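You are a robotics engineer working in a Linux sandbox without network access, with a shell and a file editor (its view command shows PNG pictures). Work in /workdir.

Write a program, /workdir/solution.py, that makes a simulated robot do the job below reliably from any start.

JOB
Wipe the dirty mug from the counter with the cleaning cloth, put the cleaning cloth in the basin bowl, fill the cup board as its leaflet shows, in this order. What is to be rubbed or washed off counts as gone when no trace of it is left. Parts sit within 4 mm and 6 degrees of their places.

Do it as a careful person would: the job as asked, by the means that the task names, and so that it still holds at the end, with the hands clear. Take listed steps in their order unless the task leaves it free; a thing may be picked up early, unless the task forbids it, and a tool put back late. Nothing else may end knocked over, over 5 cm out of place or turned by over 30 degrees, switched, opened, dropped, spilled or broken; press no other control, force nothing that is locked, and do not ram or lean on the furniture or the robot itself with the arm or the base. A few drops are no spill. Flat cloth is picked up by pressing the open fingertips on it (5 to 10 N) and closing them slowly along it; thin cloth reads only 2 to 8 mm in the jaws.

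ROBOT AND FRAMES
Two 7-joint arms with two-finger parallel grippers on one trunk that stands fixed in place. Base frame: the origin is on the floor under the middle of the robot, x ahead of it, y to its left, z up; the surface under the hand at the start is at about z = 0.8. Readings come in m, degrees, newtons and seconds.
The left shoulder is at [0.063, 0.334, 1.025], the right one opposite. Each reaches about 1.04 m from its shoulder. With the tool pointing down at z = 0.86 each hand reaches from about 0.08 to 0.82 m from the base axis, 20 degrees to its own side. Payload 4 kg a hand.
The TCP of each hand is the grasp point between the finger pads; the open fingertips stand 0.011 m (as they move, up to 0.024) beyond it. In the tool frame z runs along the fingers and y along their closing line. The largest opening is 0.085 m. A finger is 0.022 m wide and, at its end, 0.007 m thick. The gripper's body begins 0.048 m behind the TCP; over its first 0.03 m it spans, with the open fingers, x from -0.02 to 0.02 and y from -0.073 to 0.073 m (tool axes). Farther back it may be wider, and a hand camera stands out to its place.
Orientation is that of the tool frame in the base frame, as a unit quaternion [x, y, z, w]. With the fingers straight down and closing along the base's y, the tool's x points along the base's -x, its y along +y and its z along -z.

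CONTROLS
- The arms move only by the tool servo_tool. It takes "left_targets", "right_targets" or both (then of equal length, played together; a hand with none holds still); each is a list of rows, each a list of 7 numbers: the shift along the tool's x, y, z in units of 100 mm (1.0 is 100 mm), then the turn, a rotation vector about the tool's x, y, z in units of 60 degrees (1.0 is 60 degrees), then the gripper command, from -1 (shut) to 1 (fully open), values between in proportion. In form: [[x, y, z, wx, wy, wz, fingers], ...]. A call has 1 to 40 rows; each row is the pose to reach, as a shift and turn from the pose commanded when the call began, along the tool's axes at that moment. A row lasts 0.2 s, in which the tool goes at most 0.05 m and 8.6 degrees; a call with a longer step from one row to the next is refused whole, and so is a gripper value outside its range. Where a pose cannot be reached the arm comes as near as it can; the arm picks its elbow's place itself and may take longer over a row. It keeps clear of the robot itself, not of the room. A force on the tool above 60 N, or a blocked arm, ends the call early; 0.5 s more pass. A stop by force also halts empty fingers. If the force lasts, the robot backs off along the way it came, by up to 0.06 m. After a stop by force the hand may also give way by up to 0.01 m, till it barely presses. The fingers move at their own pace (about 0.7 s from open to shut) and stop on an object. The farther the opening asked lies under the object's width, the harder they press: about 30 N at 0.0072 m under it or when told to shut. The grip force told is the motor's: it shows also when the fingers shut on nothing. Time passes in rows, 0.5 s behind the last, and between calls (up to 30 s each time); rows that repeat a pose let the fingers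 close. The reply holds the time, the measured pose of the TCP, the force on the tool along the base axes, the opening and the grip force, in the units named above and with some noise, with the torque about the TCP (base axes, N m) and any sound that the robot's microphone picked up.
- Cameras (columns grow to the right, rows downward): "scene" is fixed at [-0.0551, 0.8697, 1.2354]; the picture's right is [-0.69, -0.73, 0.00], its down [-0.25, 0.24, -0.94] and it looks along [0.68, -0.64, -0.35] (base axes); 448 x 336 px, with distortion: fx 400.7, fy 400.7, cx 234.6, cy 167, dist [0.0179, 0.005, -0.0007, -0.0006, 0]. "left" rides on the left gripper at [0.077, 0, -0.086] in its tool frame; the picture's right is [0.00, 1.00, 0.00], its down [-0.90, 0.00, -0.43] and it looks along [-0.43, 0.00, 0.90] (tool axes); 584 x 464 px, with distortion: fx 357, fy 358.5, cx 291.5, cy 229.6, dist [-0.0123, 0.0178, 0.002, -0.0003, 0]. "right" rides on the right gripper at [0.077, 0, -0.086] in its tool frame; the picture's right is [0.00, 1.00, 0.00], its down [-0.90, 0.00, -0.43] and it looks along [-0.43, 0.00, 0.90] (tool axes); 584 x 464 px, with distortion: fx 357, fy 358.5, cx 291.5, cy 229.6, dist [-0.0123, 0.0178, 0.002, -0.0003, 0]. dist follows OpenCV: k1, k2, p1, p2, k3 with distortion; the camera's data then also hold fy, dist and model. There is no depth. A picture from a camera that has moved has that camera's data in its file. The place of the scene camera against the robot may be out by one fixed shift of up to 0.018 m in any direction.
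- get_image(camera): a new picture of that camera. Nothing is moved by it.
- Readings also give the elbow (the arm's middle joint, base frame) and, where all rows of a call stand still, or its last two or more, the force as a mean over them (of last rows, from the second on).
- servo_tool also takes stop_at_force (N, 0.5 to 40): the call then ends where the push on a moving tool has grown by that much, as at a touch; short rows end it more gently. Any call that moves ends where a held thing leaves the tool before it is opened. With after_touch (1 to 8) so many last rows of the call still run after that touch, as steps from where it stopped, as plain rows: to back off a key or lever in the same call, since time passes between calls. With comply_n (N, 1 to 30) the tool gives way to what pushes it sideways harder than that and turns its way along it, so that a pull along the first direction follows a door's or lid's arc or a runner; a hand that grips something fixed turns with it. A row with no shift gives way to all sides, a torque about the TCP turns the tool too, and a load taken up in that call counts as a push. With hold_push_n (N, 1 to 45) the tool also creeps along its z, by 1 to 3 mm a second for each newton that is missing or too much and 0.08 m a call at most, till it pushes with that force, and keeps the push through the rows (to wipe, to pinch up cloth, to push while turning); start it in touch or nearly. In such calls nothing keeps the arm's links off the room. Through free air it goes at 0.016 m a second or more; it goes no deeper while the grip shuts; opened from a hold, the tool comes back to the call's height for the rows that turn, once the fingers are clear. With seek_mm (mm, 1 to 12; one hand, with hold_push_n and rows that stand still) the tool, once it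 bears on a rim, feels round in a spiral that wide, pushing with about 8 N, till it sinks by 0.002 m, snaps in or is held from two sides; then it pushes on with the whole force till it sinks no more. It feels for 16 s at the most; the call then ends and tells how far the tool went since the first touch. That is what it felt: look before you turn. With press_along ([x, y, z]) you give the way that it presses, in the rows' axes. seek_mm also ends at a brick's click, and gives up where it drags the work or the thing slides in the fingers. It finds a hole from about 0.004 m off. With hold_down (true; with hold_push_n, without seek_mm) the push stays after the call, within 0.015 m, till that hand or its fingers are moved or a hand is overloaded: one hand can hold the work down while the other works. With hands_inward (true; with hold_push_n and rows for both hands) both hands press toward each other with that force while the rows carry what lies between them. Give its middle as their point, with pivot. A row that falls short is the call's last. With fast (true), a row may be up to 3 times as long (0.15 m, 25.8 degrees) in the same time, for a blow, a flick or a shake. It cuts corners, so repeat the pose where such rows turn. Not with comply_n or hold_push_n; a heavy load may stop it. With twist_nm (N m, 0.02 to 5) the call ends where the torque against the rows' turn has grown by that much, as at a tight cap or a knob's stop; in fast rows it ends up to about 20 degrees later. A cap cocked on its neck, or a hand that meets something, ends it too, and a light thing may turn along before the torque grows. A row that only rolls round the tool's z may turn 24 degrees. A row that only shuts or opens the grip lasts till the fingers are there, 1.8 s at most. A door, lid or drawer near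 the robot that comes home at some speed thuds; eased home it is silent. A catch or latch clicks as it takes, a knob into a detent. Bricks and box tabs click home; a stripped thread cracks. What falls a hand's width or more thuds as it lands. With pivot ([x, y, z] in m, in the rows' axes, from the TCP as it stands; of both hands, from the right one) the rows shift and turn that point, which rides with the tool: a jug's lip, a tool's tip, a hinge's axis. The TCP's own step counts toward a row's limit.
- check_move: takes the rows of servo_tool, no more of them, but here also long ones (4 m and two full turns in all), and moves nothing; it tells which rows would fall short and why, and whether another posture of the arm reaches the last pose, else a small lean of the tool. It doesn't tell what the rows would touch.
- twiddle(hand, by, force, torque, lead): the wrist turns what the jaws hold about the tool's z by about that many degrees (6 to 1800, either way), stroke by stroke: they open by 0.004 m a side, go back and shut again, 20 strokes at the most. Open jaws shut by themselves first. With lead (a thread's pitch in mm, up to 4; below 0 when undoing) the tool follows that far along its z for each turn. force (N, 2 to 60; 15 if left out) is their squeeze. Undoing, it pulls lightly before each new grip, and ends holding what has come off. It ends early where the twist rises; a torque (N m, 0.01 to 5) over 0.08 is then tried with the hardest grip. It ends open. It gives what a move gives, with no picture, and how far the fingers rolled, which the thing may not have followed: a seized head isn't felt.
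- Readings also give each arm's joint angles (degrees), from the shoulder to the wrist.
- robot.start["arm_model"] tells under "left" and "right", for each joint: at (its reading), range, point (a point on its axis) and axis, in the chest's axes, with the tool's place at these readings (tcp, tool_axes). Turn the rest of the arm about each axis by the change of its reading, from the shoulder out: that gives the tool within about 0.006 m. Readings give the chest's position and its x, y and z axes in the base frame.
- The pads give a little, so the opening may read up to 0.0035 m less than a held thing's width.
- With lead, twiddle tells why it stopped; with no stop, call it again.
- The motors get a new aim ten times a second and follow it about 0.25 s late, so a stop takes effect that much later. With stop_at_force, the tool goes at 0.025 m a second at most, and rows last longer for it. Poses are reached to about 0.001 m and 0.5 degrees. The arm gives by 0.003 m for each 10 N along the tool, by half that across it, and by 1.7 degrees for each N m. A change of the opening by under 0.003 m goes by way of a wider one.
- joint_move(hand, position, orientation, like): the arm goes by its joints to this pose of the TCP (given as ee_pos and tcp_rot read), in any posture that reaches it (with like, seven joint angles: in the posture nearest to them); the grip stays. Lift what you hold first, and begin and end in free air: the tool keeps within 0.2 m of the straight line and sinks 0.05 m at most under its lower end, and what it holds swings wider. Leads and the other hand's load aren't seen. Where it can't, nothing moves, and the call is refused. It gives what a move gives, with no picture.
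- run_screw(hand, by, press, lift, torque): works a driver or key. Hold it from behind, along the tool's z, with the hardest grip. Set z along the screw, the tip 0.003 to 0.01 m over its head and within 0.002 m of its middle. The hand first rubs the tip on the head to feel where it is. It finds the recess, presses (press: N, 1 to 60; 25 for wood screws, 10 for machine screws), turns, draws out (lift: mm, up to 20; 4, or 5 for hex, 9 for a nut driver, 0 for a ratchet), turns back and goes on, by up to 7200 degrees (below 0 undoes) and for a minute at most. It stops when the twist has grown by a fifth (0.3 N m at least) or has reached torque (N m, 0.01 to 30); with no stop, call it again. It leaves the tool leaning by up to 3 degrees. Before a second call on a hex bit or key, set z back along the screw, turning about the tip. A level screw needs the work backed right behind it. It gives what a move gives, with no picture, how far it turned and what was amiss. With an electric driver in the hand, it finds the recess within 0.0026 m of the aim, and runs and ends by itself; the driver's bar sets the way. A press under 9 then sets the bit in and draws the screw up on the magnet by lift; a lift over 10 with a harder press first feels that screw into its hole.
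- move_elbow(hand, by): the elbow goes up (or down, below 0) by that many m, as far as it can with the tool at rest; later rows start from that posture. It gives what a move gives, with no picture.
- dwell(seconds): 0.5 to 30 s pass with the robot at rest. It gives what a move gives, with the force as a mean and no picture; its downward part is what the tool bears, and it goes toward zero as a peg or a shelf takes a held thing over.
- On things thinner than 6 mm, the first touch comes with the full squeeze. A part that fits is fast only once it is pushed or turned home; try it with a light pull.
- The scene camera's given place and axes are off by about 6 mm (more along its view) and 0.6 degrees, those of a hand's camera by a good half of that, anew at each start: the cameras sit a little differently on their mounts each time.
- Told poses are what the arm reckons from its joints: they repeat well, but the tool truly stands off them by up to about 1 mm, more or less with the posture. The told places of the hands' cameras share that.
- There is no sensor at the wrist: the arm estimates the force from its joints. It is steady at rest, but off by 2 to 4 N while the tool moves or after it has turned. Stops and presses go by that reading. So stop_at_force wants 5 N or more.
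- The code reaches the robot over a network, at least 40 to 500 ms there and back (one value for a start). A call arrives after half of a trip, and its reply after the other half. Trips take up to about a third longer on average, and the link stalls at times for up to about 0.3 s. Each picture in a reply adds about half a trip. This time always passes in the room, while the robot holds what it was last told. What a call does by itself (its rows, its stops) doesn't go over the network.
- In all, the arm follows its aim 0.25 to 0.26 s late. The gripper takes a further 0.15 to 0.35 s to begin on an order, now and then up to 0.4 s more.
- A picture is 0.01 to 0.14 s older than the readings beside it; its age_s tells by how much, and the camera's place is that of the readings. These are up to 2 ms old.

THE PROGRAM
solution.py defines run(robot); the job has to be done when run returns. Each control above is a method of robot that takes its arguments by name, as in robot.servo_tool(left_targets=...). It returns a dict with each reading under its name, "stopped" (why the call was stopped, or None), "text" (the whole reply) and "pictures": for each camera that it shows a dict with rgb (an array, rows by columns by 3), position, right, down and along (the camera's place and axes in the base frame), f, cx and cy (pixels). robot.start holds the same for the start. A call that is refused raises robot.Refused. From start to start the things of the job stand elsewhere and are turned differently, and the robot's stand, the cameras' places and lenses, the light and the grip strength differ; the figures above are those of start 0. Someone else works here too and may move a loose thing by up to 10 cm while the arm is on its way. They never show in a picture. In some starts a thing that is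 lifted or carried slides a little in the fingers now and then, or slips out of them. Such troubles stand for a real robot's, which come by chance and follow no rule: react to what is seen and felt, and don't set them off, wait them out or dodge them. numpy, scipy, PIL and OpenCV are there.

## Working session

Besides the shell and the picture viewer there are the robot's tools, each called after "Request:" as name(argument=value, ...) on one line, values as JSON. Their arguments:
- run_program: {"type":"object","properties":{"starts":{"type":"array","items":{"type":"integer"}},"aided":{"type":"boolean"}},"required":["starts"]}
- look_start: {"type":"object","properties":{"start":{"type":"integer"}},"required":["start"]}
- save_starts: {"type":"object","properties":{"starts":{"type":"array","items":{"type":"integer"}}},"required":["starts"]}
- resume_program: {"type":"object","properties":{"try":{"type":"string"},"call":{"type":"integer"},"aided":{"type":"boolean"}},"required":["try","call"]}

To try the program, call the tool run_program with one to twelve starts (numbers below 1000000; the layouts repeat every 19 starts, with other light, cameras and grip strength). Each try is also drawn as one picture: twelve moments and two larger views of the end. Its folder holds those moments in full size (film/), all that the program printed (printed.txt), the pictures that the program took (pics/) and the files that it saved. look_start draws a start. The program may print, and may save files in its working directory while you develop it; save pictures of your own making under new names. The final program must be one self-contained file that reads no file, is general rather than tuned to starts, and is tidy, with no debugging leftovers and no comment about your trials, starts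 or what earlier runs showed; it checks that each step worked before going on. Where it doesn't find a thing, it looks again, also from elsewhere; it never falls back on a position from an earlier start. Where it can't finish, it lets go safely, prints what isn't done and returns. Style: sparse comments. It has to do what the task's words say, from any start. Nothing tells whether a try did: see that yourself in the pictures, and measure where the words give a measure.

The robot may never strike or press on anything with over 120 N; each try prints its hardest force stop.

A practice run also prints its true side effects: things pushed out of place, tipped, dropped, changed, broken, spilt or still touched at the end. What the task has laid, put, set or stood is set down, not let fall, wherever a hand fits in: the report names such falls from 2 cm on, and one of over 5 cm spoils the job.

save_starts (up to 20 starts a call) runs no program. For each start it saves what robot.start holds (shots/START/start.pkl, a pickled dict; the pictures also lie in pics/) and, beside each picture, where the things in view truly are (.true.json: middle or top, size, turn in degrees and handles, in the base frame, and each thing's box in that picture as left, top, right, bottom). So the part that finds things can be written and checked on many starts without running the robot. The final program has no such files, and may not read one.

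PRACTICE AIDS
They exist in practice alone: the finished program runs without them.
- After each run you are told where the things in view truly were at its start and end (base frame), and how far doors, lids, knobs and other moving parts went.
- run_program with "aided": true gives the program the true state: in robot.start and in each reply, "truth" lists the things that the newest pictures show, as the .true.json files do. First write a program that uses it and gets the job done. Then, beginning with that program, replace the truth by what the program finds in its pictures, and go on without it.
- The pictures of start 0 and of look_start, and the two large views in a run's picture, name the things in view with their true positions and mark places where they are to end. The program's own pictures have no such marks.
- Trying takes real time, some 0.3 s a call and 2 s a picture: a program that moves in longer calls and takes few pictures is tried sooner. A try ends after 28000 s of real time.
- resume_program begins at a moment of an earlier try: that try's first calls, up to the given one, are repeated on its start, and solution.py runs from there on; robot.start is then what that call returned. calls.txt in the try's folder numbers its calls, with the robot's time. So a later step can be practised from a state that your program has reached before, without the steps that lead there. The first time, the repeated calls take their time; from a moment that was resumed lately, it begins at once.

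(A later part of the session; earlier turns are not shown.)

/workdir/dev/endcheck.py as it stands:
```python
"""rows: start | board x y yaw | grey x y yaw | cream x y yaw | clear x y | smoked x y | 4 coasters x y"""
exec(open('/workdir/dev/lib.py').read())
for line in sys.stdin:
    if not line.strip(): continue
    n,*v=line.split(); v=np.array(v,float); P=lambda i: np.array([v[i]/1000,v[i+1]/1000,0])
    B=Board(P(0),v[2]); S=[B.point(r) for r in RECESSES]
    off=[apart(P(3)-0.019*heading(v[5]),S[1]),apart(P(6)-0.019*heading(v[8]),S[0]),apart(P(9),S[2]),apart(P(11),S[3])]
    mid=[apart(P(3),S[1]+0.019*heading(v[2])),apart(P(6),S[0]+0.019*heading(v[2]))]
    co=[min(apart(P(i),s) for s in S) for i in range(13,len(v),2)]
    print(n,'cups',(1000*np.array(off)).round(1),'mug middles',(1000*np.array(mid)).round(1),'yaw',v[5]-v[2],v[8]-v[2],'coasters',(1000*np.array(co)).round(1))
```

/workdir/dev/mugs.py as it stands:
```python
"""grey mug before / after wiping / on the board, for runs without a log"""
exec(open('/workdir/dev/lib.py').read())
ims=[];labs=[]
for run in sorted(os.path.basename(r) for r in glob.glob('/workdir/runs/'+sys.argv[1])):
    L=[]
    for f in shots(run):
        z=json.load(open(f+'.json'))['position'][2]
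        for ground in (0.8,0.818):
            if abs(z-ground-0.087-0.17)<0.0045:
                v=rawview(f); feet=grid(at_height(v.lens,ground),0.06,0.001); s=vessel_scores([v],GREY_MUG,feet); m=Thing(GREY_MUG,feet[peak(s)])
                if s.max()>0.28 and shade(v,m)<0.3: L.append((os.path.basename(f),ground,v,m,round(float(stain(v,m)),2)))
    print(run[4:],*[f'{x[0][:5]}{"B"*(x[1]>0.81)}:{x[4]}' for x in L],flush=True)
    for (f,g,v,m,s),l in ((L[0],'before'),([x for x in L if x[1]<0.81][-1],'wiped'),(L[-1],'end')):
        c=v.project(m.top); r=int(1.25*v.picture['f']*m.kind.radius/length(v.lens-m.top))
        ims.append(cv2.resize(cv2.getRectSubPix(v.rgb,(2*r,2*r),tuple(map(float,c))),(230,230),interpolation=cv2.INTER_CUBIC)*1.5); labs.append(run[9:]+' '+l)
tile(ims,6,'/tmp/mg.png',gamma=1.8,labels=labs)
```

Request:
run_program(starts=[38015,38016,38004,38005,38006,38007,38009,38010,38011,38001,38002,38034], aided=false)

```text
start 38015: the program ran to its end; ended at 835 s after 316 calls; force stops 0; side effects: none; picture: runs/020_start38015/film.png
truly, at the start (base frame, m): cleaning cloth middle [0.735, -0.382, 0.815], its own corners [[0.678, -0.374, 0.822], [0.762, -0.396, 0.834], [0.795, -0.313, 0.804], [0.715, -0.307, 0.813]], 41% lying open; mug middle [0.403, -0.228, 0.844], turned -40.0 degrees; basin bowl top [0.845, 0.0, 0.828], turned -90.0 degrees; cup board middle [0.666, 0.378, 0.81], turned -91.0 degrees; steel coaster middle [0.364, 0.154, 0.812], turned -2.0 degrees; mug middle [0.411, -0.059, 0.844], turned -95.0 degrees; steel coaster middle [0.368, 0.267, 0.812], turned -2.0 degrees; steel coaster middle [0.372, 0.381, 0.812], turned -2.0 degrees; clear glass middle [0.357, -0.395, 0.843], turned 0.0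 degrees; steel coaster middle [0.377, 0.495, 0.812], turned -2.0 degrees; smoked glass middle [0.473, -0.382, 0.844], turned -25.0 degrees; towel middle [0.647, -0.014, 0.841], its own corners [[0.559, 0.173, 0.809], [0.519, -0.188, 0.809], [0.756, -0.195, 0.834], [0.756, 0.169, 0.832]], 45% lying open
truly, at the end (base frame, m): cleaning cloth middle [0.844, -0.061, 0.849], its own corners [[0.837, -0.078, 0.83], [0.855, -0.114, 0.862], [0.908, -0.089, 0.831], [0.811, 0.004, 0.831]], 23% lying open; mug middle [0.746, 0.326, 0.862], turned -89.0 degrees; basin bowl top [0.845, 0.0, 0.828], turned -90.0 degrees; cup board middle [0.667, 0.413, 0.81], turned -91.0 degrees; steel coaster middle [0.61, 0.347, 0.822], turned -3.0 degrees; mug middle [0.748, 0.459, 0.862], turned -91.0 degrees; steel coaster middle [0.613, 0.483, 0.822], turned -2.0 degrees; steel coaster middle [0.745, 0.344, 0.822], turned 28.0 degrees; clear glass middle [0.613, 0.483, 0.861], turned 13.0 degrees; steel coaster middle [0.748, 0.479, 0.822], turned -1.0 degrees; smoked glass middle [0.61, 0.347, 0.862], turned -29.0 degrees; hairbrush middle [0.626, 0.613, 0.82], turned -42.0 degrees; long tray middle [0.37, 0.324, 0.804], turned -92.0 degrees
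truly, parts that move: tap lever turns from 0 (shut) to 24 (open) degrees: -0 at the start, -0 to -0 on the way, -0 at the end; tap heat collar turns from -45 (shut) to 45 (open) degrees: -33 at the start, -33 to -33 on the way, -33 at the end; pop-up plug slides from 0 (shut) to 11 (open) mm: -0 at the start, -0 to -0 on the way, -0 at the end; dish soap pump slides from 0 (shut) to 14 (open) mm: -0 at the start, -0 to -0 on the way, -0 at the end; hand wash pump slides from 0 (shut) to 14 (open) mm: -0 at the start, -0 to -0 on the way, -0 at the end
Done.

start 38016: the program ran to its end; ended at 721 s after 313 calls; force stops 0; side effects: none; picture: runs/020_start38016/film.png
truly, at the start (base frame, m): cleaning cloth middle [0.785, -0.382, 0.815], its own corners [[0.728, -0.374, 0.822], [0.812, -0.396, 0.834], [0.845, -0.313, 0.804], [0.765, -0.307, 0.813]], 41% lying open; mug middle [0.352, -0.321, 0.844], turned 107.0 degrees; basin bowl top [0.895, 0.0, 0.828], turned -90.0 degrees; cup board middle [0.701, 0.37, 0.81], turned -83.0 degrees; steel coaster middle [0.414, 0.12, 0.812], turned -5.0 degrees; mug middle [0.48, -0.046, 0.844], turned -97.0 degrees; steel coaster middle [0.424, 0.233, 0.812], turned -5.0 degrees; steel coaster middle [0.434, 0.347, 0.812], turned -5.0 degrees; clear glass middle [0.56, -0.449, 0.843], turned 137.0 degrees; steel coaster middle [0.444, 0.46, 0.812], turned -5.0 degrees; smoked glass middle [0.579, -0.288, 0.844], turned -178.0 degrees; towel middle [0.697, -0.014, 0.841], its own corners [[0.609, 0.173, 0.809], [0.569, -0.188, 0.809], [0.806, -0.195, 0.834], [0.806, 0.169, 0.832]], 45% lying open; long tray middle [0.429, 0.29, 0.804], turned -95.0 degrees
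truly, at the end (base frame, m): cleaning cloth middle [0.891, -0.098, 0.848], its own corners [[0.844, -0.092, 0.831], [0.925, -0.098, 0.88], [0.931, -0.07, 0.831], [0.88, -0.055, 0.831]], 31% lying open; mug middle [0.79, 0.326, 0.862], turned -81.0 degrees; basin bowl top [0.895, 0.0, 0.828], turned -90.0 degrees; cup board middle [0.701, 0.4, 0.81], turned -83.0 degrees; steel coaster middle [0.638, 0.461, 0.822], turned -7.0 degrees; mug middle [0.774, 0.459, 0.862], turned -82.0 degrees; steel coaster middle [0.653, 0.327, 0.822], turned -5.0 degrees; steel coaster middle [0.771, 0.478, 0.822], turned -5.0 degrees; clear glass middle [0.638, 0.461, 0.861], turned 134.0 degrees; steel coaster middle [0.788, 0.343, 0.822], turned -5.0 degrees; smoked glass middle [0.655, 0.326, 0.862], turned 178.0 degrees; hairbrush middle [0.676, 0.613, 0.82], turned -42.0 degrees; long tray middle [0.429, 0.29, 0.804], turned -95.0 degrees
truly, parts that move: tap lever turns from 0 (shut) to 24 (open) degrees: -0 at the start, -0 to -0 on the way, -0 at the end; pop-up plug slides from 0 (shut) to 11 (open) mm: -0 at the start, -0 to -0 on the way, -0 at the end; dish soap pump slides from 0 (shut) to 14 (open) mm: -0 at the start, -0 to -0 on the way, -0 at the end; top right vanity drawer slides from 0 (shut) to 465 (open) mm: 0 at the start, 0 to 0 on the way, 0 at the end; top left vanity drawer slides from 0 (shut) to 465 (open) mm: 0 at the start, 0 to 0 on the way, 0 at the end; tap heat collar turns from -45 (shut) to 45 (open) degrees: -33 at the start, -33 to -33 on the way, -33 at the end; second right vanity drawer slides from 0 (shut) to 465 (open) mm: 0 at the start, 0 to 0 on the way, 0 at the end; hand wash pump slides from 0 (shut) to 14 (open) mm: -0 at the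 start, -0 to -0 on the way, -0 at the end
Done.

start 38004: the program ran to its end; ended at 790 s after 317 calls; force stops 0; side effects: none; picture: runs/020_start38004/film.png
truly, at the start (base frame, m): cleaning cloth middle [0.785, -0.482, 0.815], its own corners [[0.728, -0.474, 0.822], [0.812, -0.496, 0.834], [0.845, -0.413, 0.804], [0.765, -0.407, 0.813]], 41% lying open; mug middle [0.503, -0.315, 0.844], turned -96.0 degrees; basin bowl top [0.895, -0.1, 0.828], turned -90.0 degrees; cup board middle [0.72, 0.269, 0.81], turned -87.0 degrees; steel coaster middle [0.398, 0.042, 0.812], turned -1.0 degrees; mug middle [0.477, -0.145, 0.844], turned -114.0 degrees; steel coaster middle [0.4, 0.156, 0.812], turned -1.0 degrees; steel coaster middle [0.402, 0.27, 0.812], turned -1.0 degrees; clear glass middle [0.364, -0.584, 0.843], turned 132.0 degrees; steel coaster middle [0.401, 0.397, 0.812], turned -107.0 degrees; smoked glass middle [0.579, -0.476, 0.844], turned 67.0 degrees; long tray middle [0.401, 0.214, 0.804], turned -91.0 degrees; towel middle [0.697, -0.114, 0.841], its own corners [[0.609, 0.073, 0.809], [0.569, -0.288, 0.809], [0.806, -0.295, 0.834], [0.806, 0.069, 0.832]], 45% lying open
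truly, at the end (base frame, m): cleaning cloth middle [0.893, -0.185, 0.847], its own corners [[0.9, -0.214, 0.831], [0.935, -0.239, 0.863], [0.911, -0.153, 0.831], [0.886, -0.156, 0.834]], 33% lying open; mug middle [0.787, 0.224, 0.862], turned -87.0 degrees; cup board middle [0.704, 0.306, 0.81], turned -88.0 degrees; steel coaster middle [0.644, 0.372, 0.822], turned -3.0 degrees; mug middle [0.779, 0.358, 0.862], turned -90.0 degrees; steel coaster middle [0.65, 0.237, 0.822], turned -3.0 degrees; steel coaster middle [0.78, 0.377, 0.822], turned -30.0 degrees; clear glass middle [0.644, 0.371, 0.861], turned 127.0 degrees; steel coaster middle [0.786, 0.243, 0.822], turned -85.0 degrees; smoked glass middle [0.65, 0.237, 0.862], turned 60.0 degrees; hairbrush middle [0.676, 0.513, 0.82], turned -42.0 degrees
truly, parts that move: tap lever turns from 0 (shut) to 24 (open) degrees: -0 at the start, -0 to -0 on the way, -0 at the end; pop-up plug slides from 0 (shut) to 11 (open) mm: -0 at the start, -0 to -0 on the way, -0 at the end; tap heat collar turns from -45 (shut) to 45 (open) degrees: -33 at the start, -33 to -33 on the way, -33 at the end; top right vanity drawer slides from 0 (shut) to 465 (open) mm: 0 at the start, 0 to 0 on the way, 0 at the end; top left vanity drawer slides from 0 (shut) to 465 (open) mm: 0 at the start, 0 to 0 on the way, 0 at the end; second right vanity drawer slides from 0 (shut) to 465 (open) mm: 0 at the start, 0 to 0 on the way, 0 at the end; second left vanity drawer slides from 0 (shut) to 465 (open) mm: 0 at the start, 0 to 0 on the way, 0 at the end
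Trouble: the coaster has been moved
Done.

start 38005: the program ran to its end; ended at 669 s after 264 calls; force stops 0; side effects: none; picture: runs/020_start38005/film.png
truly, at the start (base frame, m): cleaning cloth middle [0.735, -0.432, 0.815], its own corners [[0.678, -0.424, 0.822], [0.762, -0.446, 0.834], [0.795, -0.363, 0.804], [0.715, -0.357, 0.813]], 41% lying open; mug middle [0.412, -0.222, 0.844], turned 17.0 degrees; basin bowl top [0.845, -0.05, 0.828], turned -90.0 degrees; cup board middle [0.626, 0.309, 0.81], turned -78.0 degrees; steel coaster middle [0.346, 0.08, 0.812], turned -1.0 degrees; mug middle [0.44, -0.086, 0.844], turned 169.0 degrees; steel coaster middle [0.348, 0.194, 0.812], turned -1.0 degrees; steel coaster middle [0.35, 0.308, 0.812], turned -1.0 degrees; clear glass middle [0.414, -0.345, 0.843], turned -76.0 degrees; steel coaster middle [0.352, 0.422, 0.812], turned -1.0 degrees; smoked glass middle [0.483, -0.472, 0.844], turned 31.0 degrees; long tray middle [0.349, 0.251, 0.804], turned -91.0 degrees
truly, at the end (base frame, m): cleaning cloth middle [0.842, -0.13, 0.846], its own corners [[0.832, -0.183, 0.832], [0.845, -0.2, 0.858], [0.837, -0.08, 0.831], [0.806, -0.094, 0.831]], 35% lying open; mug middle [0.722, 0.27, 0.862], turned -79.0 degrees; cup board middle [0.627, 0.336, 0.81], turned -78.0 degrees; steel coaster middle [0.559, 0.393, 0.822], turned -1.0 degrees; mug middle [0.695, 0.401, 0.862], turned -78.0 degrees; steel coaster middle [0.586, 0.26, 0.822], turned -1.0 degrees; steel coaster middle [0.691, 0.419, 0.822], turned -1.0 degrees; clear glass middle [0.56, 0.393, 0.861], turned -77.0 degrees; steel coaster middle [0.719, 0.287, 0.822], turned -1.0 degrees; smoked glass middle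 [0.586, 0.26, 0.862], turned 30.0 degrees; hairbrush middle [0.626, 0.563, 0.82], turned -42.0 degrees
truly, parts that move: tap lever turns from 0 (shut) to 24 (open) degrees: -0 at the start, -0 to -0 on the way, -0 at the end; tap heat collar turns from -45 (shut) to 45 (open) degrees: -33 at the start, -33 to -33 on the way, -33 at the end; pop-up plug slides from 0 (shut) to 11 (open) mm: -0 at the start, -0 to -0 on the way, -0 at the end; dish soap pump slides from 0 (shut) to 14 (open) mm: -0 at the start, -0 to -0 on the way, -0 at the end; top right vanity drawer slides from 0 (shut) to 465 (open) mm: 0 at the start, 0 to 0 on the way, 0 at the end; top left vanity drawer slides from 0 (shut) to 465 (open) mm: 0 at the start, 0 to 0 on the way, 0 at the end; hand wash pump slides from 0 (shut) to 14 (open) mm: -0 at the start, -0 to -0 on the way, -0 at the end; second right vanity drawer slides from 0 (shut) to 465 (open) mm: 0 at the start, 0 to 0 on the way, 0 at the end
Done.

start 38006: the program ran to its end; ended at 893 s after 328 calls; force stops 0; side effects: none; picture: runs/020_start38006/film.png
truly, at the start (base frame, m): cleaning cloth middle [0.785, -0.482, 0.815], its own corners [[0.728, -0.474, 0.822], [0.812, -0.496, 0.834], [0.845, -0.413, 0.804], [0.765, -0.407, 0.813]], 41% lying open; mug middle [0.439, -0.354, 0.844], turned 12.0 degrees; basin bowl top [0.895, -0.1, 0.828], turned -90.0 degrees; cup board middle [0.69, 0.261, 0.81], turned -75.0 degrees; steel coaster middle [0.397, -0.002, 0.812], turned 1.0 degrees; mug middle [0.448, -0.143, 0.844], turned -175.0 degrees; steel coaster middle [0.395, 0.112, 0.812], turned 1.0 degrees; steel coaster middle [0.392, 0.226, 0.812], turned 1.0 degrees; clear glass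 middle [0.454, -0.48, 0.843], turned -47.0 degrees; steel coaster middle [0.376, 0.35, 0.812], turned 108.0 degrees; smoked glass middle [0.579, -0.412, 0.844], turned -72.0 degrees; towel middle [0.697, -0.114, 0.841], its own corners [[0.609, 0.073, 0.809], [0.569, -0.288, 0.809], [0.806, -0.295, 0.834], [0.806, 0.069, 0.832]], 45% lying open; long tray middle [0.393, 0.169, 0.804], turned -89.0 degrees
truly, at the end (base frame, m): cleaning cloth middle [0.899, -0.188, 0.846], its own corners [[0.918, -0.201, 0.831], [0.959, -0.247, 0.838], [0.898, -0.147, 0.831], [0.86, -0.117, 0.834]], 34% lying open; mug middle [0.791, 0.221, 0.862], turned -76.0 degrees; cup board middle [0.69, 0.282, 0.81], turned -75.0 degrees; steel coaster middle [0.62, 0.332, 0.822], turned 1.0 degrees; mug middle [0.754, 0.35, 0.862], turned -75.0 degrees; steel coaster middle [0.655, 0.203, 0.822], turned 2.0 degrees; steel coaster middle [0.749, 0.368, 0.822], turned 1.0 degrees; clear glass middle [0.619, 0.332, 0.861], turned -45.0 degrees; steel coaster middle [0.786, 0.239, 0.822], turned 162.0 degrees; smoked glass middle [0.656, 0.202, 0.862], turned -67.0 degrees; hairbrush middle [0.676, 0.513, 0.82], turned -42.0 degrees
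truly, parts that move: tap lever turns from 0 (shut) to 24 (open) degrees: -0 at the start, -0 to -0 on the way, -0 at the end; pop-up plug slides from 0 (shut) to 11 (open) mm: -0 at the start, -0 to -0 on the way, -0 at the end; tap heat collar turns from -45 (shut) to 45 (open) degrees: -33 at the start, -33 to -33 on the way, -33 at the end; top left vanity drawer slides from 0 (shut) to 465 (open) mm: 0 at the start, 0 to 0 on the way, 0 at the end; second left vanity drawer slides from 0 (shut) to 465 (open) mm: 0 at the start, 0 to 0 on the way, 0 at the end; third left vanity drawer slides from 0 (shut) to 465 (open) mm: 0 at the start, 0 to 0 on the way, 0 at the end
Trouble: the grey mug slid in the fingers
Done.

start 38007: the program ran to its end; ended at 721 s after 323 calls; force stops 0; side effects: none; picture: runs/020_start38007/film.png
truly, at the start (base frame, m): cleaning cloth middle [0.785, -0.332, 0.815], its own corners [[0.728, -0.324, 0.822], [0.812, -0.346, 0.834], [0.846, -0.263, 0.804], [0.765, -0.257, 0.813]], 41% lying open; mug middle [0.425, -0.17, 0.844], turned -179.0 degrees; basin bowl top [0.895, 0.05, 0.828], turned -90.0 degrees; cup board middle [0.72, 0.417, 0.81], turned -84.0 degrees; steel coaster middle [0.431, 0.124, 0.812], turned -6.0 degrees; mug middle [0.414, -0.022, 0.844], turned -169.0 degrees; steel coaster middle [0.443, 0.238, 0.812], turned -6.0 degrees; steel coaster middle [0.454, 0.351, 0.812], turned -6.0 degrees; clear glass middle [0.414, -0.361, 0.843], turned -162.0 degrees; steel coaster middle [0.466, 0.464, 0.812], turned -6.0 degrees; smoked glass middle [0.521, -0.278, 0.844], turned -6.0 degrees; long tray middle [0.449, 0.294, 0.804], turned -96.0 degrees
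truly, at the end (base frame, m): cleaning cloth middle [0.904, -0.024, 0.847], its own corners [[0.912, -0.05, 0.83], [0.898, -0.085, 0.862], [0.954, -0.052, 0.87], [0.872, 0.029, 0.831]], 26% lying open; mug middle [0.781, 0.374, 0.862], turned -85.0 degrees; basin bowl top [0.895, 0.05, 0.828], turned -90.0 degrees; cup board middle [0.695, 0.45, 0.81], turned -84.0 degrees; steel coaster middle [0.631, 0.513, 0.822], turned -7.0 degrees; mug middle [0.77, 0.506, 0.862], turned -84.0 degrees; steel coaster middle [0.645, 0.378, 0.822], turned -7.0 degrees; steel coaster middle [0.767, 0.526, 0.822], turned -4.0 degrees; clear glass middle [0.632, 0.514, 0.861], turned -165.0 degrees; steel coaster middle [0.78, 0.391, 0.822], turned -3.0 degrees; smoked glass middle [0.645, 0.378, 0.862], turned -7.0 degrees; hairbrush middle [0.676, 0.663, 0.82], turned -42.0 degrees; long tray middle [0.449, 0.294, 0.804], turned -96.0 degrees
truly, parts that move: dish soap pump slides from 0 (shut) to 14 (open) mm: -0 at the start, -0 to -0 on the way, -0 at the end; top right vanity drawer slides from 0 (shut) to 465 (open) mm: 0 at the start, 0 to 0 on the way, 0 at the end; top left vanity drawer slides from 0 (shut) to 465 (open) mm: 0 at the start, 0 to 0 on the way, 0 at the end; pop-up plug slides from 0 (shut) to 11 (open) mm: -0 at the start, -0 to -0 on the way, -0 at the end; tap lever turns from 0 (shut) to 24 (open) degrees: -0 at the start, -0 to -0 on the way, -0 at the end; tap heat collar turns from -45 (shut) to 45 (open) degrees: -33 at the start, -33 to -33 on the way, -33 at the end; second right vanity drawer slides from 0 (shut) to 465 (open) mm: 0 at the start, 0 to 0 on the way, 0 at the end
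Done.

start 38009: the program ran to its end; ended at 727 s after 316 calls; force stops 0; side effects: none; picture: runs/020_start38009/film.png
truly, at the start (base frame, m): cleaning cloth middle [0.785, -0.482, 0.815], its own corners [[0.728, -0.474, 0.822], [0.812, -0.496, 0.834], [0.845, -0.413, 0.804], [0.765, -0.407, 0.813]], 41% lying open; mug middle [0.408, -0.304, 0.844], turned 83.0 degrees; basin bowl top [0.895, -0.1, 0.828], turned -90.0 degrees; cup board middle [0.711, 0.274, 0.81], turned -91.0 degrees; steel coaster middle [0.468, 0.029, 0.812], turned -3.0 degrees; mug middle [0.472, -0.146, 0.844], turned -89.0 degrees; steel coaster middle [0.474, 0.143, 0.812], turned -3.0 degrees; steel coaster middle [0.481, 0.257, 0.812], turned -3.0 degrees; clear glass middle [0.454, -0.485, 0.843], turned -26.0 degrees; steel coaster middle [0.487, 0.37, 0.812], turned -3.0 degrees; smoked glass middle [0.573, -0.496, 0.844], turned -172.0 degrees; towel middle [0.697, -0.114, 0.841], its own corners [[0.609, 0.073, 0.809], [0.569, -0.288, 0.809], [0.806, -0.295, 0.834], [0.806, 0.069, 0.832]], 45% lying open; long tray middle [0.477, 0.2, 0.804], turned -93.0 degrees
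truly, at the end (base frame, m): cleaning cloth middle [0.898, -0.191, 0.846], its own corners [[0.92, -0.2, 0.831], [0.903, -0.23, 0.892], [0.97, -0.203, 0.831], [0.859, -0.117, 0.831]], 29% lying open; mug middle [0.784, 0.219, 0.862], turned -92.0 degrees; basin bowl top [0.895, -0.1, 0.828], turned -90.0 degrees; cup board middle [0.708, 0.306, 0.81], turned -91.0 degrees; steel coaster middle [0.651, 0.24, 0.822], turned -4.0 degrees; mug middle [0.787, 0.354, 0.862], turned -92.0 degrees; steel coaster middle [0.653, 0.375, 0.822], turned -3.0 degrees; steel coaster middle [0.785, 0.237, 0.822], turned -4.0 degrees; clear glass middle [0.653, 0.374, 0.861], turned -26.0 degrees; steel coaster middle [0.789, 0.373, 0.822], turned -4.0 degrees; smoked glass middle [0.651, 0.24, 0.862], turned -170.0 degrees; hairbrush middle [0.676, 0.513, 0.82], turned -42.0 degrees
truly, parts that move: tap lever turns from 0 (shut) to 24 (open) degrees: -0 at the start, -0 to -0 on the way, -0 at the end; pop-up plug slides from 0 (shut) to 11 (open) mm: -0 at the start, -0 to -0 on the way, -0 at the end; tap heat collar turns from -45 (shut) to 45 (open) degrees: -33 at the start, -33 to -33 on the way, -33 at the end; dish soap pump slides from 0 (shut) to 14 (open) mm: -0 at the start, -0 to -0 on the way, -0 at the end; top right vanity drawer slides from 0 (shut) to 465 (open) mm: 0 at the start, 0 to 0 on the way, 0 at the end; hand wash pump slides from 0 (shut) to 14 (open) mm: -0 at the start, -0 to -0 on the way, -0 at the end; top left vanity drawer slides from 0 (shut) to 465 (open) mm: 0 at the start, 0 to 0 on the way, 0 at the end; second right vanity drawer slides from 0 (shut) to 465 (open) mm: 0 at the start, 0 to 0 on the way, 0 at the end
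Done.

start 38010: the program ran to its end; ended at 756 s after 275 calls; force stops 0; side effects: none; picture: runs/020_start38010/film.png
truly, at the start (base frame, m): cleaning cloth middle [0.735, -0.432, 0.815], its own corners [[0.678, -0.424, 0.822], [0.762, -0.446, 0.834], [0.795, -0.363, 0.804], [0.715, -0.357, 0.813]], 41% lying open; mug middle [0.364, -0.291, 0.844], turned 60.0 degrees; basin bowl top [0.845, -0.05, 0.828], turned -90.0 degrees; cup board middle [0.65, 0.346, 0.81], turned -94.0 degrees; steel coaster middle [0.349, 0.073, 0.812], turned -9.0 degrees; mug middle [0.345, -0.099, 0.844], turned -90.0 degrees; steel coaster middle [0.366, 0.185, 0.812], turned -9.0 degrees; steel coaster middle [0.384, 0.298, 0.812], turned -9.0 degrees; clear glass middle [0.397, -0.515, 0.843], turned 42.0 degrees; steel coaster middle [0.401, 0.423, 0.812], turned -20.0 degrees; smoked glass middle [0.507, -0.364, 0.844], turned -87.0 degrees; towel middle [0.647, -0.064, 0.841], its own corners [[0.559, 0.123, 0.809], [0.519, -0.238, 0.809], [0.756, -0.245, 0.834], [0.756, 0.119, 0.832]], 45% lying open; long tray middle [0.375, 0.242, 0.804], turned -99.0 degrees; pop-up plug middle [0.89, -0.05, 0.839], slid to -0.0 (shut 0.0, open 0.011)
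truly, at the end (base frame, m): cleaning cloth middle [0.835, -0.144, 0.846], its own corners [[0.839, -0.134, 0.831], [0.884, -0.144, 0.881], [0.938, -0.129, 0.833], [0.824, -0.108, 0.831]], 29% lying open; mug middle [0.724, 0.275, 0.862], turned -94.0 degrees; cup board middle [0.651, 0.366, 0.81], turned -94.0 degrees; steel coaster middle [0.591, 0.302, 0.822], turned -7.0 degrees; mug middle [0.733, 0.41, 0.862], turned -95.0 degrees; steel coaster middle [0.6, 0.437, 0.822], turned -8.0 degrees; steel coaster middle [0.725, 0.294, 0.822], turned -1.0 degrees; clear glass middle [0.601, 0.437, 0.861], turned 45.0 degrees; steel coaster middle [0.734, 0.429, 0.822], turned -21.0 degrees; smoked glass middle [0.59, 0.304, 0.862], turned -90.0 degrees; hairbrush middle [0.626, 0.563, 0.82], turned -42.0 degrees
truly, parts that move: pop-up plug slides from 0 (shut) to 11 (open) mm: -0 at the start, -0 to -0 on the way, -0 at the end; tap lever turns from 0 (shut) to 24 (open) degrees: -0 at the start, -0 to -0 on the way, -0 at the end; tap heat collar turns from -45 (shut) to 45 (open) degrees: -33 at the start, -33 to -33 on the way, -33 at the end; top right vanity drawer slides from 0 (shut) to 465 (open) mm: 0 at the start, 0 to 0 on the way, 0 at the end; top left vanity drawer slides from 0 (shut) to 465 (open) mm: 0 at the start, 0 to 0 on the way, 0 at the end; second left vanity drawer slides from 0 (shut) to 465 (open) mm: 0 at the start, 0 to 0 on the way, 0 at the end; second right vanity drawer slides from 0 (shut) to 465 (open) mm: 0 at the start, 0 to 0 on the way, 0 at the end; third left vanity drawer slides from 0 (shut) to 465 (open) mm: 0 at the start, 0 to 0 on the way, 0 at the end
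Done.

start 38011: the program ran to its end; ended at 752 s after 334 calls; force stops 0; side effects: none; picture: runs/020_start38011/film.png
truly, at the start (base frame, m): cleaning cloth middle [0.735, -0.332, 0.815], its own corners [[0.678, -0.324, 0.822], [0.762, -0.346, 0.834], [0.795, -0.263, 0.804], [0.715, -0.257, 0.813]], 41% lying open; mug middle [0.409, -0.174, 0.844], turned -103.0 degrees; basin bowl top [0.845, 0.05, 0.828], turned -90.0 degrees; cup board middle [0.639, 0.423, 0.81], turned -79.0 degrees; steel coaster middle [0.366, 0.189, 0.812], turned 3.0 degrees; mug middle [0.391, -0.018, 0.844], turned -21.0 degrees; steel coaster middle [0.36, 0.303, 0.812], turned 3.0 degrees; steel coaster middle [0.355, 0.416, 0.812], turned 3.0 degrees; clear glass middle [0.357, -0.345, 0.843], turned 67.0 degrees; steel coaster middle [0.349, 0.53, 0.812], turned 3.0 degrees; smoked glass middle [0.529, -0.34, 0.844], turned -43.0 degrees; towel middle [0.647, 0.036, 0.841], its own corners [[0.559, 0.223, 0.809], [0.519, -0.138, 0.809], [0.756, -0.145, 0.834], [0.756, 0.219, 0.832]], 45% lying open; long tray middle [0.357, 0.36, 0.804], turned -87.0 degrees
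truly, at the end (base frame, m): cleaning cloth middle [0.853, -0.035, 0.847], its own corners [[0.863, -0.019, 0.83], [0.883, -0.067, 0.89], [0.912, -0.038, 0.83], [0.812, -0.006, 0.836]], 29% lying open; mug middle [0.734, 0.367, 0.862], turned -80.0 degrees; basin bowl top [0.845, 0.05, 0.828], turned -90.0 degrees; cup board middle [0.641, 0.437, 0.81], turned -80.0 degrees; steel coaster middle [0.574, 0.493, 0.822], turned 2.0 degrees; mug middle [0.71, 0.5, 0.862], turned -80.0 degrees; steel coaster middle [0.599, 0.361, 0.822], turned 3.0 degrees; steel coaster middle [0.706, 0.518, 0.822], turned 32.0 degrees; clear glass middle [0.574, 0.494, 0.861], turned 66.0 degrees; steel coaster middle [0.732, 0.385, 0.822], turned 3.0 degrees; smoked glass middle [0.598, 0.36, 0.862], turned -43.0 degrees; hairbrush middle [0.626, 0.663, 0.82], turned -42.0 degrees; long tray middle [0.357, 0.36, 0.804], turned -87.0 degrees
truly, parts that move: tap lever turns from 0 (shut) to 24 (open) degrees: -0 at the start, -0 to -0 on the way, -0 at the end; tap heat collar turns from -45 (shut) to 45 (open) degrees: -33 at the start, -33 to -33 on the way, -33 at the end; dish soap pump slides from 0 (shut) to 14 (open) mm: -0 at the start, -0 to -0 on the way, -0 at the end; hand wash pump slides from 0 (shut) to 14 (open) mm: -0 at the start, -0 to -0 on the way, -0 at the end; pop-up plug slides from 0 (shut) to 11 (open) mm: -0 at the start, -0 to -0 on the way, -0 at the end
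Trouble: the cream mug slid in the fingers
Done.

start 38001: the program ran to its end; ended at 746 s after 354 calls; force stops 0; side effects: none; picture: runs/020_start38001/film.png
truly, at the start (base frame, m): cleaning cloth middle [0.835, -0.382, 0.815], its own corners [[0.778, -0.374, 0.822], [0.862, -0.396, 0.834], [0.895, -0.313, 0.804], [0.815, -0.307, 0.813]], 41% lying open; mug middle [0.451, -0.193, 0.844], turned -113.0 degrees; basin bowl top [0.945, 0.0, 0.828], turned -90.0 degrees; cup board middle [0.756, 0.372, 0.81], turned -86.0 degrees; steel coaster middle [0.461, 0.172, 0.812], turned -6.0 degrees; mug middle [0.464, -0.024, 0.844], turned -102.0 degrees; steel coaster middle [0.472, 0.286, 0.812], turned -6.0 degrees; steel coaster middle [0.484, 0.399, 0.812], turned -6.0 degrees; clear glass middle [0.569, -0.436, 0.843], turned 90.0 degrees; steel coaster middle [0.496, 0.513, 0.812], turned -6.0 degrees; smoked glass middle [0.619, -0.319, 0.844], turned 9.0 degrees; long tray middle [0.478, 0.343, 0.804], turned -96.0 degrees; towel middle [0.747, -0.014, 0.841], its own corners [[0.659, 0.173, 0.809], [0.619, -0.188, 0.809], [0.856, -0.195, 0.834], [0.856, 0.169, 0.832]], 45% lying open
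truly, at the end (base frame, m): cleaning cloth middle [0.956, -0.085, 0.846], its own corners [[0.943, -0.122, 0.831], [0.99, -0.087, 0.858], [1.032, -0.071, 0.831], [0.939, -0.055, 0.831]], 34% lying open; mug middle [0.809, 0.325, 0.862], turned -87.0 degrees; basin bowl top [0.945, 0.0, 0.828], turned -90.0 degrees; cup board middle [0.724, 0.403, 0.81], turned -86.0 degrees; steel coaster middle [0.662, 0.467, 0.822], turned -7.0 degrees; mug middle [0.798, 0.454, 0.862], turned -89.0 degrees; steel coaster middle [0.799, 0.476, 0.822], turned -6.0 degrees; clear glass middle [0.662, 0.469, 0.861], turned 79.0 degrees; steel coaster middle [0.808, 0.341, 0.822], turned -7.0 degrees; smoked glass middle [0.673, 0.331, 0.862], turned 13.0 degrees; long tray middle [0.478, 0.343, 0.804], turned -96.0 degrees
truly, parts that move: top left vanity drawer slides from 0 (shut) to 465 (open) mm: 0 at the start, 0 to 0 on the way, 0 at the end; pop-up plug slides from 0 (shut) to 11 (open) mm: -0 at the start, -0 to -0 on the way, -0 at the end; tap lever turns from 0 (shut) to 24 (open) degrees: -0 at the start, -0 to -0 on the way, -0 at the end; tap heat collar turns from -45 (shut) to 45 (open) degrees: -33 at the start, -33 to -33 on the way, -33 at the end; second left vanity drawer slides from 0 (shut) to 465 (open) mm: 0 at the start, 0 to 0 on the way, 0 at the end; third left vanity drawer slides from 0 (shut) to 465 (open) mm: 0 at the start, 0 to 0 on the way, 0 at the end
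Done.

start 38002: the program ran to its end; ended at 762 s after 321 calls; force stops 0; side effects: none; picture: runs/020_start38002/film.png
truly, at the start (base frame, m): cleaning cloth middle [0.735, -0.482, 0.815], its own corners [[0.678, -0.474, 0.822], [0.762, -0.496, 0.834], [0.795, -0.413, 0.804], [0.715, -0.407, 0.813]], 41% lying open; mug middle [0.338, -0.308, 0.844], turned -88.0 degrees; basin bowl top [0.845, -0.1, 0.828], turned -90.0 degrees; cup board middle [0.65, 0.279, 0.81], turned -87.0 degrees; steel coaster middle [0.359, 0.014, 0.812], turned 0.0 degrees; mug middle [0.371, -0.139, 0.844], turned -11.0 degrees; steel coaster middle [0.36, 0.128, 0.812], turned 0.0 degrees; steel coaster middle [0.36, 0.242, 0.812], turned 0.0 degrees; clear glass middle [0.405, -0.474, 0.843], turned 64.0 degrees; steel coaster middle [0.36, 0.356, 0.812], turned 0.0 degrees; smoked glass middle [0.484, -0.343, 0.844], turned -103.0 degrees; towel middle [0.647, -0.114, 0.841], its own corners [[0.559, 0.073, 0.809], [0.519, -0.288, 0.809], [0.756, -0.295, 0.834], [0.756, 0.069, 0.832]], 45% lying open; long tray middle [0.36, 0.185, 0.804], turned -90.0 degrees
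truly, at the end (base frame, m): cleaning cloth middle [0.845, -0.164, 0.848], its own corners [[0.829, -0.193, 0.831], [0.851, -0.241, 0.841], [0.905, -0.189, 0.831], [0.81, -0.126, 0.831]], 26% lying open; mug middle [0.729, 0.222, 0.862], turned -90.0 degrees; basin bowl top [0.845, -0.1, 0.828], turned -90.0 degrees; cup board middle [0.65, 0.305, 0.81], turned -88.0 degrees; steel coaster middle [0.592, 0.371, 0.822], turned -1.0 degrees; mug middle [0.727, 0.357, 0.862], turned -85.0 degrees; steel coaster middle [0.596, 0.235, 0.822], turned 0.0 degrees; steel coaster middle [0.727, 0.375, 0.822], turned 1.0 degrees; clear glass middle [0.591, 0.37, 0.861], turned 69.0 degrees; steel coaster middle [0.731, 0.24, 0.822], turned 20.0 degrees; smoked glass middle [0.594, 0.236, 0.862], turned -105.0 degrees; hairbrush middle [0.626, 0.513, 0.82], turned -42.0 degrees; top right vanity drawer middle [0.5, -0.554, 0.678], slid to 0.0 (shut 0.0, open 0.465)
truly, parts that move: top right vanity drawer slides from 0 (shut) to 465 (open) mm: 0 at the start, 0 to 0 on the way, 0 at the end; tap lever turns from 0 (shut) to 24 (open) degrees: -0 at the start, -0 to -0 on the way, -0 at the end; tap heat collar turns from -45 (shut) to 45 (open) degrees: -33 at the start, -33 to -33 on the way, -33 at the end; pop-up plug slides from 0 (shut) to 11 (open) mm: -0 at the start, -0 to -0 on the way, -0 at the end; dish soap pump slides from 0 (shut) to 14 (open) mm: -0 at the start, -0 to -0 on the way, -0 at the end; hand wash pump slides from 0 (shut) to 14 (open) mm: -0 at the start, -0 to -0 on the way, -0 at the end; top left vanity drawer slides from 0 (shut) to 465 (open) mm: 0 at the start, 0 to 0 on the way, 0 at the end; second right vanity drawer slides from 0 (shut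) to 465 (open) mm: 0 at the start, 0 to 0 on the way, 0 at the end
Done.

start 38034: the program ran to its end; ended at 818 s after 335 calls; force stops 0; side effects: none; picture: runs/020_start38034/film.png
truly, at the start (base frame, m): cleaning cloth middle [0.735, -0.382, 0.815], its own corners [[0.678, -0.374, 0.822], [0.762, -0.396, 0.834], [0.795, -0.313, 0.804], [0.715, -0.307, 0.813]], 41% lying open; mug middle [0.403, -0.228, 0.844], turned -40.0 degrees; basin bowl top [0.845, 0.0, 0.828], turned -90.0 degrees; cup board middle [0.666, 0.378, 0.81], turned -91.0 degrees; steel coaster middle [0.364, 0.154, 0.812], turned -2.0 degrees; mug middle [0.411, -0.059, 0.844], turned -95.0 degrees; steel coaster middle [0.368, 0.267, 0.812], turned -2.0 degrees; steel coaster middle [0.372, 0.381, 0.812], turned -2.0 degrees; clear glass middle [0.357, -0.395, 0.843], turned 0.0 degrees; steel coaster middle [0.377, 0.495, 0.812], turned -2.0 degrees; smoked glass middle [0.473, -0.382, 0.844], turned -25.0 degrees; towel middle [0.647, -0.014, 0.841], its own corners [[0.559, 0.173, 0.809], [0.519, -0.188, 0.809], [0.756, -0.195, 0.834], [0.756, 0.169, 0.832]], 45% lying open
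truly, at the end (base frame, m): cleaning cloth middle [0.835, -0.079, 0.847], its own corners [[0.82, -0.118, 0.831], [0.843, -0.094, 0.833], [0.882, -0.072, 0.831], [0.819, -0.044, 0.831]], 29% lying open; mug middle [0.744, 0.323, 0.862], turned -92.0 degrees; cup board middle [0.667, 0.408, 0.81], turned -91.0 degrees; steel coaster middle [0.61, 0.342, 0.822], turned -2.0 degrees; mug middle [0.746, 0.454, 0.862], turned -92.0 degrees; steel coaster middle [0.612, 0.477, 0.822], turned -2.0 degrees; steel coaster middle [0.746, 0.34, 0.822], turned 29.0 degrees; clear glass middle [0.612, 0.477, 0.861], turned 4.0 degrees; steel coaster middle [0.747, 0.476, 0.822], turned -1.0 degrees; smoked glass middle [0.61, 0.341, 0.862], turned -27.0 degrees; hairbrush middle [0.626, 0.613, 0.82], turned -42.0 degrees; long tray middle [0.37, 0.324, 0.804], turned -92.0 degrees
truly, parts that move: tap lever turns from 0 (shut) to 24 (open) degrees: -0 at the start, -0 to -0 on the way, -0 at the end; tap heat collar turns from -45 (shut) to 45 (open) degrees: -33 at the start, -33 to -33 on the way, -33 at the end; pop-up plug slides from 0 (shut) to 11 (open) mm: -0 at the start, -0 to -0 on the way, -0 at the end; dish soap pump slides from 0 (shut) to 14 (open) mm: -0 at the start, -0 to -0 on the way, -0 at the end; top left vanity drawer slides from 0 (shut) to 465 (open) mm: 0 at the start, 0 to 0 on the way, 0 at the end; hand wash pump slides from 0 (shut) to 14 (open) mm: -0 at the start, -0 to -0 on the way, -0 at the end
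Trouble: the fingers missed the clear glass
Done.
```

```bash
cd /workdir; python3 dev/endcheck.py <<E
38015 667 413 -91 746 326 -89 748 459 -91 613 483 610 347 610 347 613 483 745 344 748 479
38016 701 400 -83 790 326 -81 774 459 -82 638 461 655 326 638 461 653 327 771 478 788 343
38004 704 306 -88 787 224 -87 779 358 -90 644 371 650 237 644 372 650 237 780 377 786 243
38005 627 336 -78 722 270 -79 695 401 -78 560 393 586 260 559 393 586 260 691 419 719 287
38006 690 282 -75 791 221 -76 754 350 -75 619 332 656 202 620 332 655 203 749 368 786 239
38007 695 450 -84 781 374 -85 770 506 -84 632 514 645 378 631 513 645 378 767 526 780 391
38009 708 306 -91 784 219 -92 787 354 -92 653 374 651 240 651 240 653 375 785 237 789 373
38010 651 366 -94 724 275 -94 733 410 -95 601 437 590 304 591 302 600 437 725 294 734 429
38011 641 437 -80 734 367 -80 710 500 -80 574 494 598 360 574 493 599 361 706 518 732 385
38001 724 403 -86 809 325 -87 798 454 -89 662 469 673 331 662 467 799 476 808 341
38002 650 305 -88 729 222 -90 727 357 -85 591 370 594 236 592 371 596 235 727 375 731 240
38034 667 408 -91 744 323 -92 746 454 -92 612 477 610 341 610 342 612 477 746 340 747 476
E
python3 dev/mugs.py '020*'
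```

```text
38015 cups [1.2 1.6 1.7 0.5] mug middles [1.8 1.6] yaw 2.0 0.0 coasters [0.5 1.7 0.2 0.8]
38016 cups [2.2 1.2 1.2 1.4] mug middles [2.2 1.3] yaw 2.0 1.0 coasters [1.2 1.  1.4 0.5]
38004 cups [1.8 1.8 1.8 0.6] mug middles [2.  2.4] yaw 1.0 -2.0 coasters [1.8 0.6 1.  1.8]
38005 cups [2.3 1.4 3.2 1.7] mug middles [2.2 1.4] yaw -1.0 0.0 coasters [2.7 1.7 0.9 0.9]
38006 cups [3.4 0.7 0.9 2.6] mug middles [3.1 0.7] yaw -1.0 0.0 coasters [1.7 1.8 0.4 2.8]
38007 cups [2.2 1.6 2.7 1.7] mug middles [2.4 1.6] yaw -1.0 0.0 coasters [2.1 1.7 0.8 0.6]
38009 cups [1.4 1.  0.5 0.5] mug middles [1.7 1.2] yaw -1.0 -1.0 coasters [0.5 0.6 0.8 1.2]
38010 cups [0.8 1.1 1.2 1.5] mug middles [0.8 1.1] yaw 0.0 -1.0 coasters [0.8 0.3 0.9 1.3]
38011 cups [1.5 1.6 0.3 0.9] mug middles [1.5 1.6] yaw 0.0 0.0 coasters [0.8 1.4 1.3 1.7]
38001 cups [2.8 2.9 2.9 0.8] mug middles [2.8 3.2] yaw -1.0 -3.0 coasters [1.5 0.9 0.5]
38002 cups [2.4 1.4 0.8 2.4] mug middles [3.  0.8] yaw -2.0 3.0 coasters [0.6 0.7 0.5 0.4]
38034 cups [2.9 1.2 0.6 0.5] mug middles [2.9 1.4] yaw -1.0 -1.0 coasters [0.5 0.6 1.5 1.9]
start38001 045_l:0.62 048_l:0.62 067_r:0.61 096_l:0.01 099_l:0.02 116_l:0.02 264_r:0.05 281_l:0.17 296_lB:0.04 395_lB:0.06
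start38002 045_l:0.63 048_l:0.61 067_l:0.64 095_l:0.57 098_l:0.57 115_l:0.05 117_l:0.07 134_l:0.09 275_r:0.12 293_l:0.08 307_lB:-0.07 361_lB:-0.05
start38004 048_r:0.64 051_r:0.65 069_r:0.64 099_l:0.02 101_l:0.01 118_l:0.01 244_r:0.02 260_l:0.16 275_lB:0.03 289_lB:0.04 359_lB:0.05
start38005 046_l:0.64 049_l:0.64 069_l:0.63 099_l:0.1 101_l:0.12 121_l:0.12 211_l:0.12 230_lB:-0.02 300_lB:-0.02
start38006 048_r:0.62 050_r:0.63 069_l:0.58 100_l:-0.0 102_l:-0.0 121_l:-0.0 230_r:0.09 257_r:0.07 271_l:0.11 286_lB:0.02 371_lB:0.03
start38007 045_l:0.62 048_l:0.58 067_l:0.64 095_l:0.13 098_l:0.12 115_l:0.13 265_r:0.12 280_l:0.12 295_lB:-0.03 363_lB:-0.02
start38009 048_r:0.65 051_r:0.64 068_l:0.59 099_l:0.05 101_l:0.04 121_l:0.04 271_l:0.04 287_lB:0.02 357_lB:0.03
start38010 046_l:0.58 049_l:0.53 068_l:0.62 100_l:0.01 102_l:0.03 120_l:0.03 229_r:0.0 244_l:0.14 259_lB:0.01 313_lB:0.03
start38011 045_l:0.65 048_l:0.64 067_l:0.62 095_l:0.04 098_l:0.04 115_l:0.06 290_r:0.1 305_l:0.06 320_lB:-0.06 374_lB:-0.05
start38015 046_l:0.64 049_l:0.64 069_l:0.64 098_l:0.18 100_l:0.18 118_l:0.17 257_r:0.21 273_l:0.19 288_lB:0.0 357_lB:0.04
start38016 045_l:0.6 048_l:0.6 066_r:0.61 096_l:0.0 098_l:0.01 115_l:0.02 239_r:-0.0 254_l:0.15 269_lB:-0.03 284_lB:-0.01 353_lB:-0.02
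start38034 046_l:0.65 049_l:0.65 068_l:0.65 097_l:0.08 099_l:0.09 117_l:0.1 256_r:0.07 272_l:0.08 286_lB:-0.03 376_lB:-0.03
```

View /workdir/runs/020_start38001/film.png

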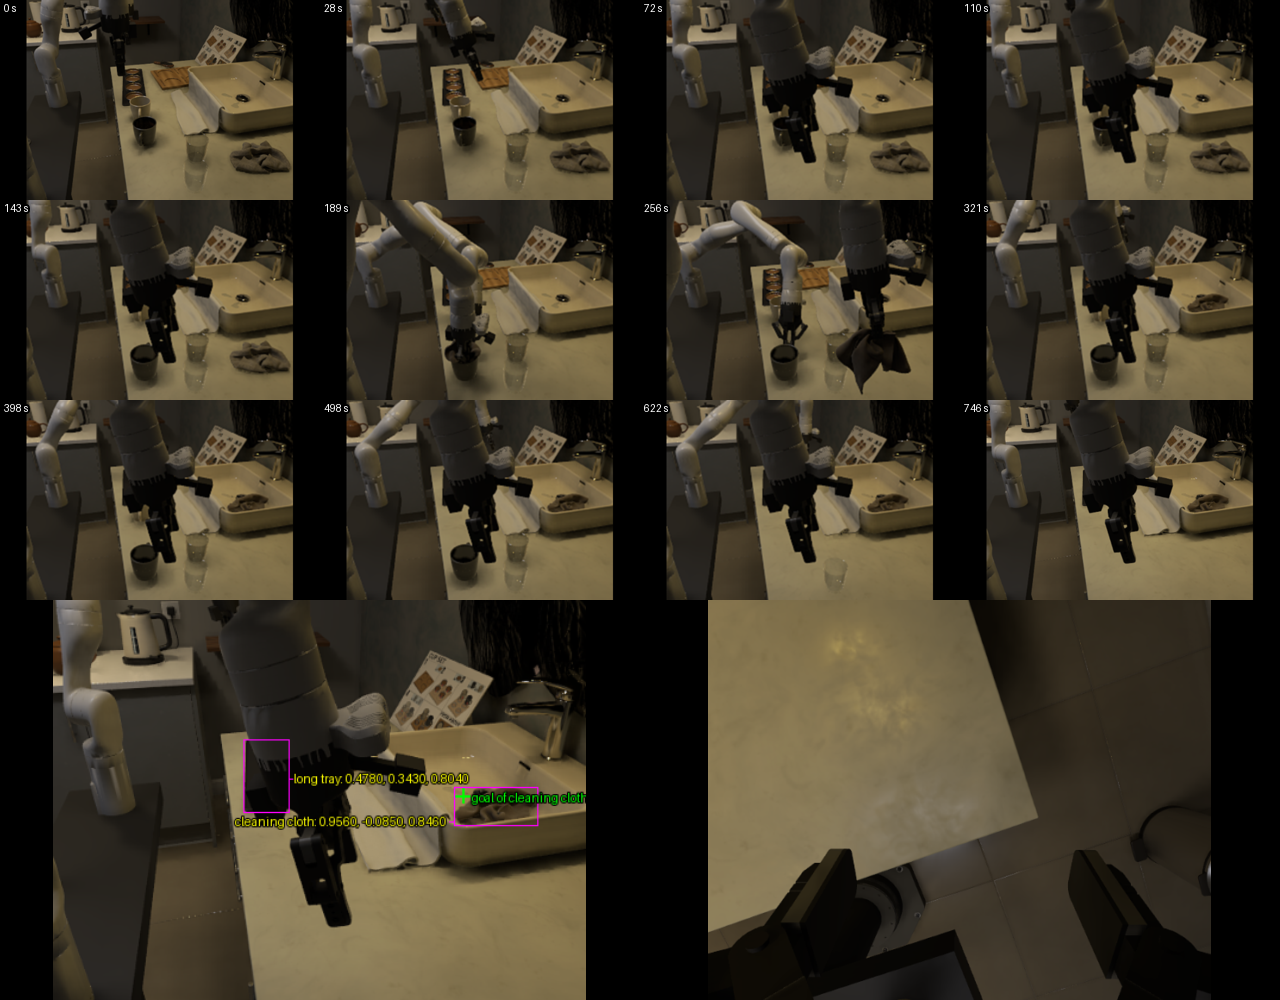

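```bash
cd /workdir; python3 - <<'E'
import glob,cv2,numpy as np
ims=[]
for d in sorted(glob.glob('runs/020_start*')):
    f=sorted(glob.glob(d+'/pics/*left.png'))[-1]
    im=cv2.imread(f).astype(np.float32)
    im=np.clip(255*(im/np.percentile(im,98))**0.7,0,255).astype(np.uint8)
    im=cv2.resize(im,(438,348))
    cv2.putText(im,d[-5:],(5,20),0,0.7,(0,255,255),2)
    ims.append(im)
cv2.imwrite('/tmp/last.png',np.vstack([np.hstack(ims[i:i+4]) for i in (0,4,8)]))
E
```

```text
(no output)
```

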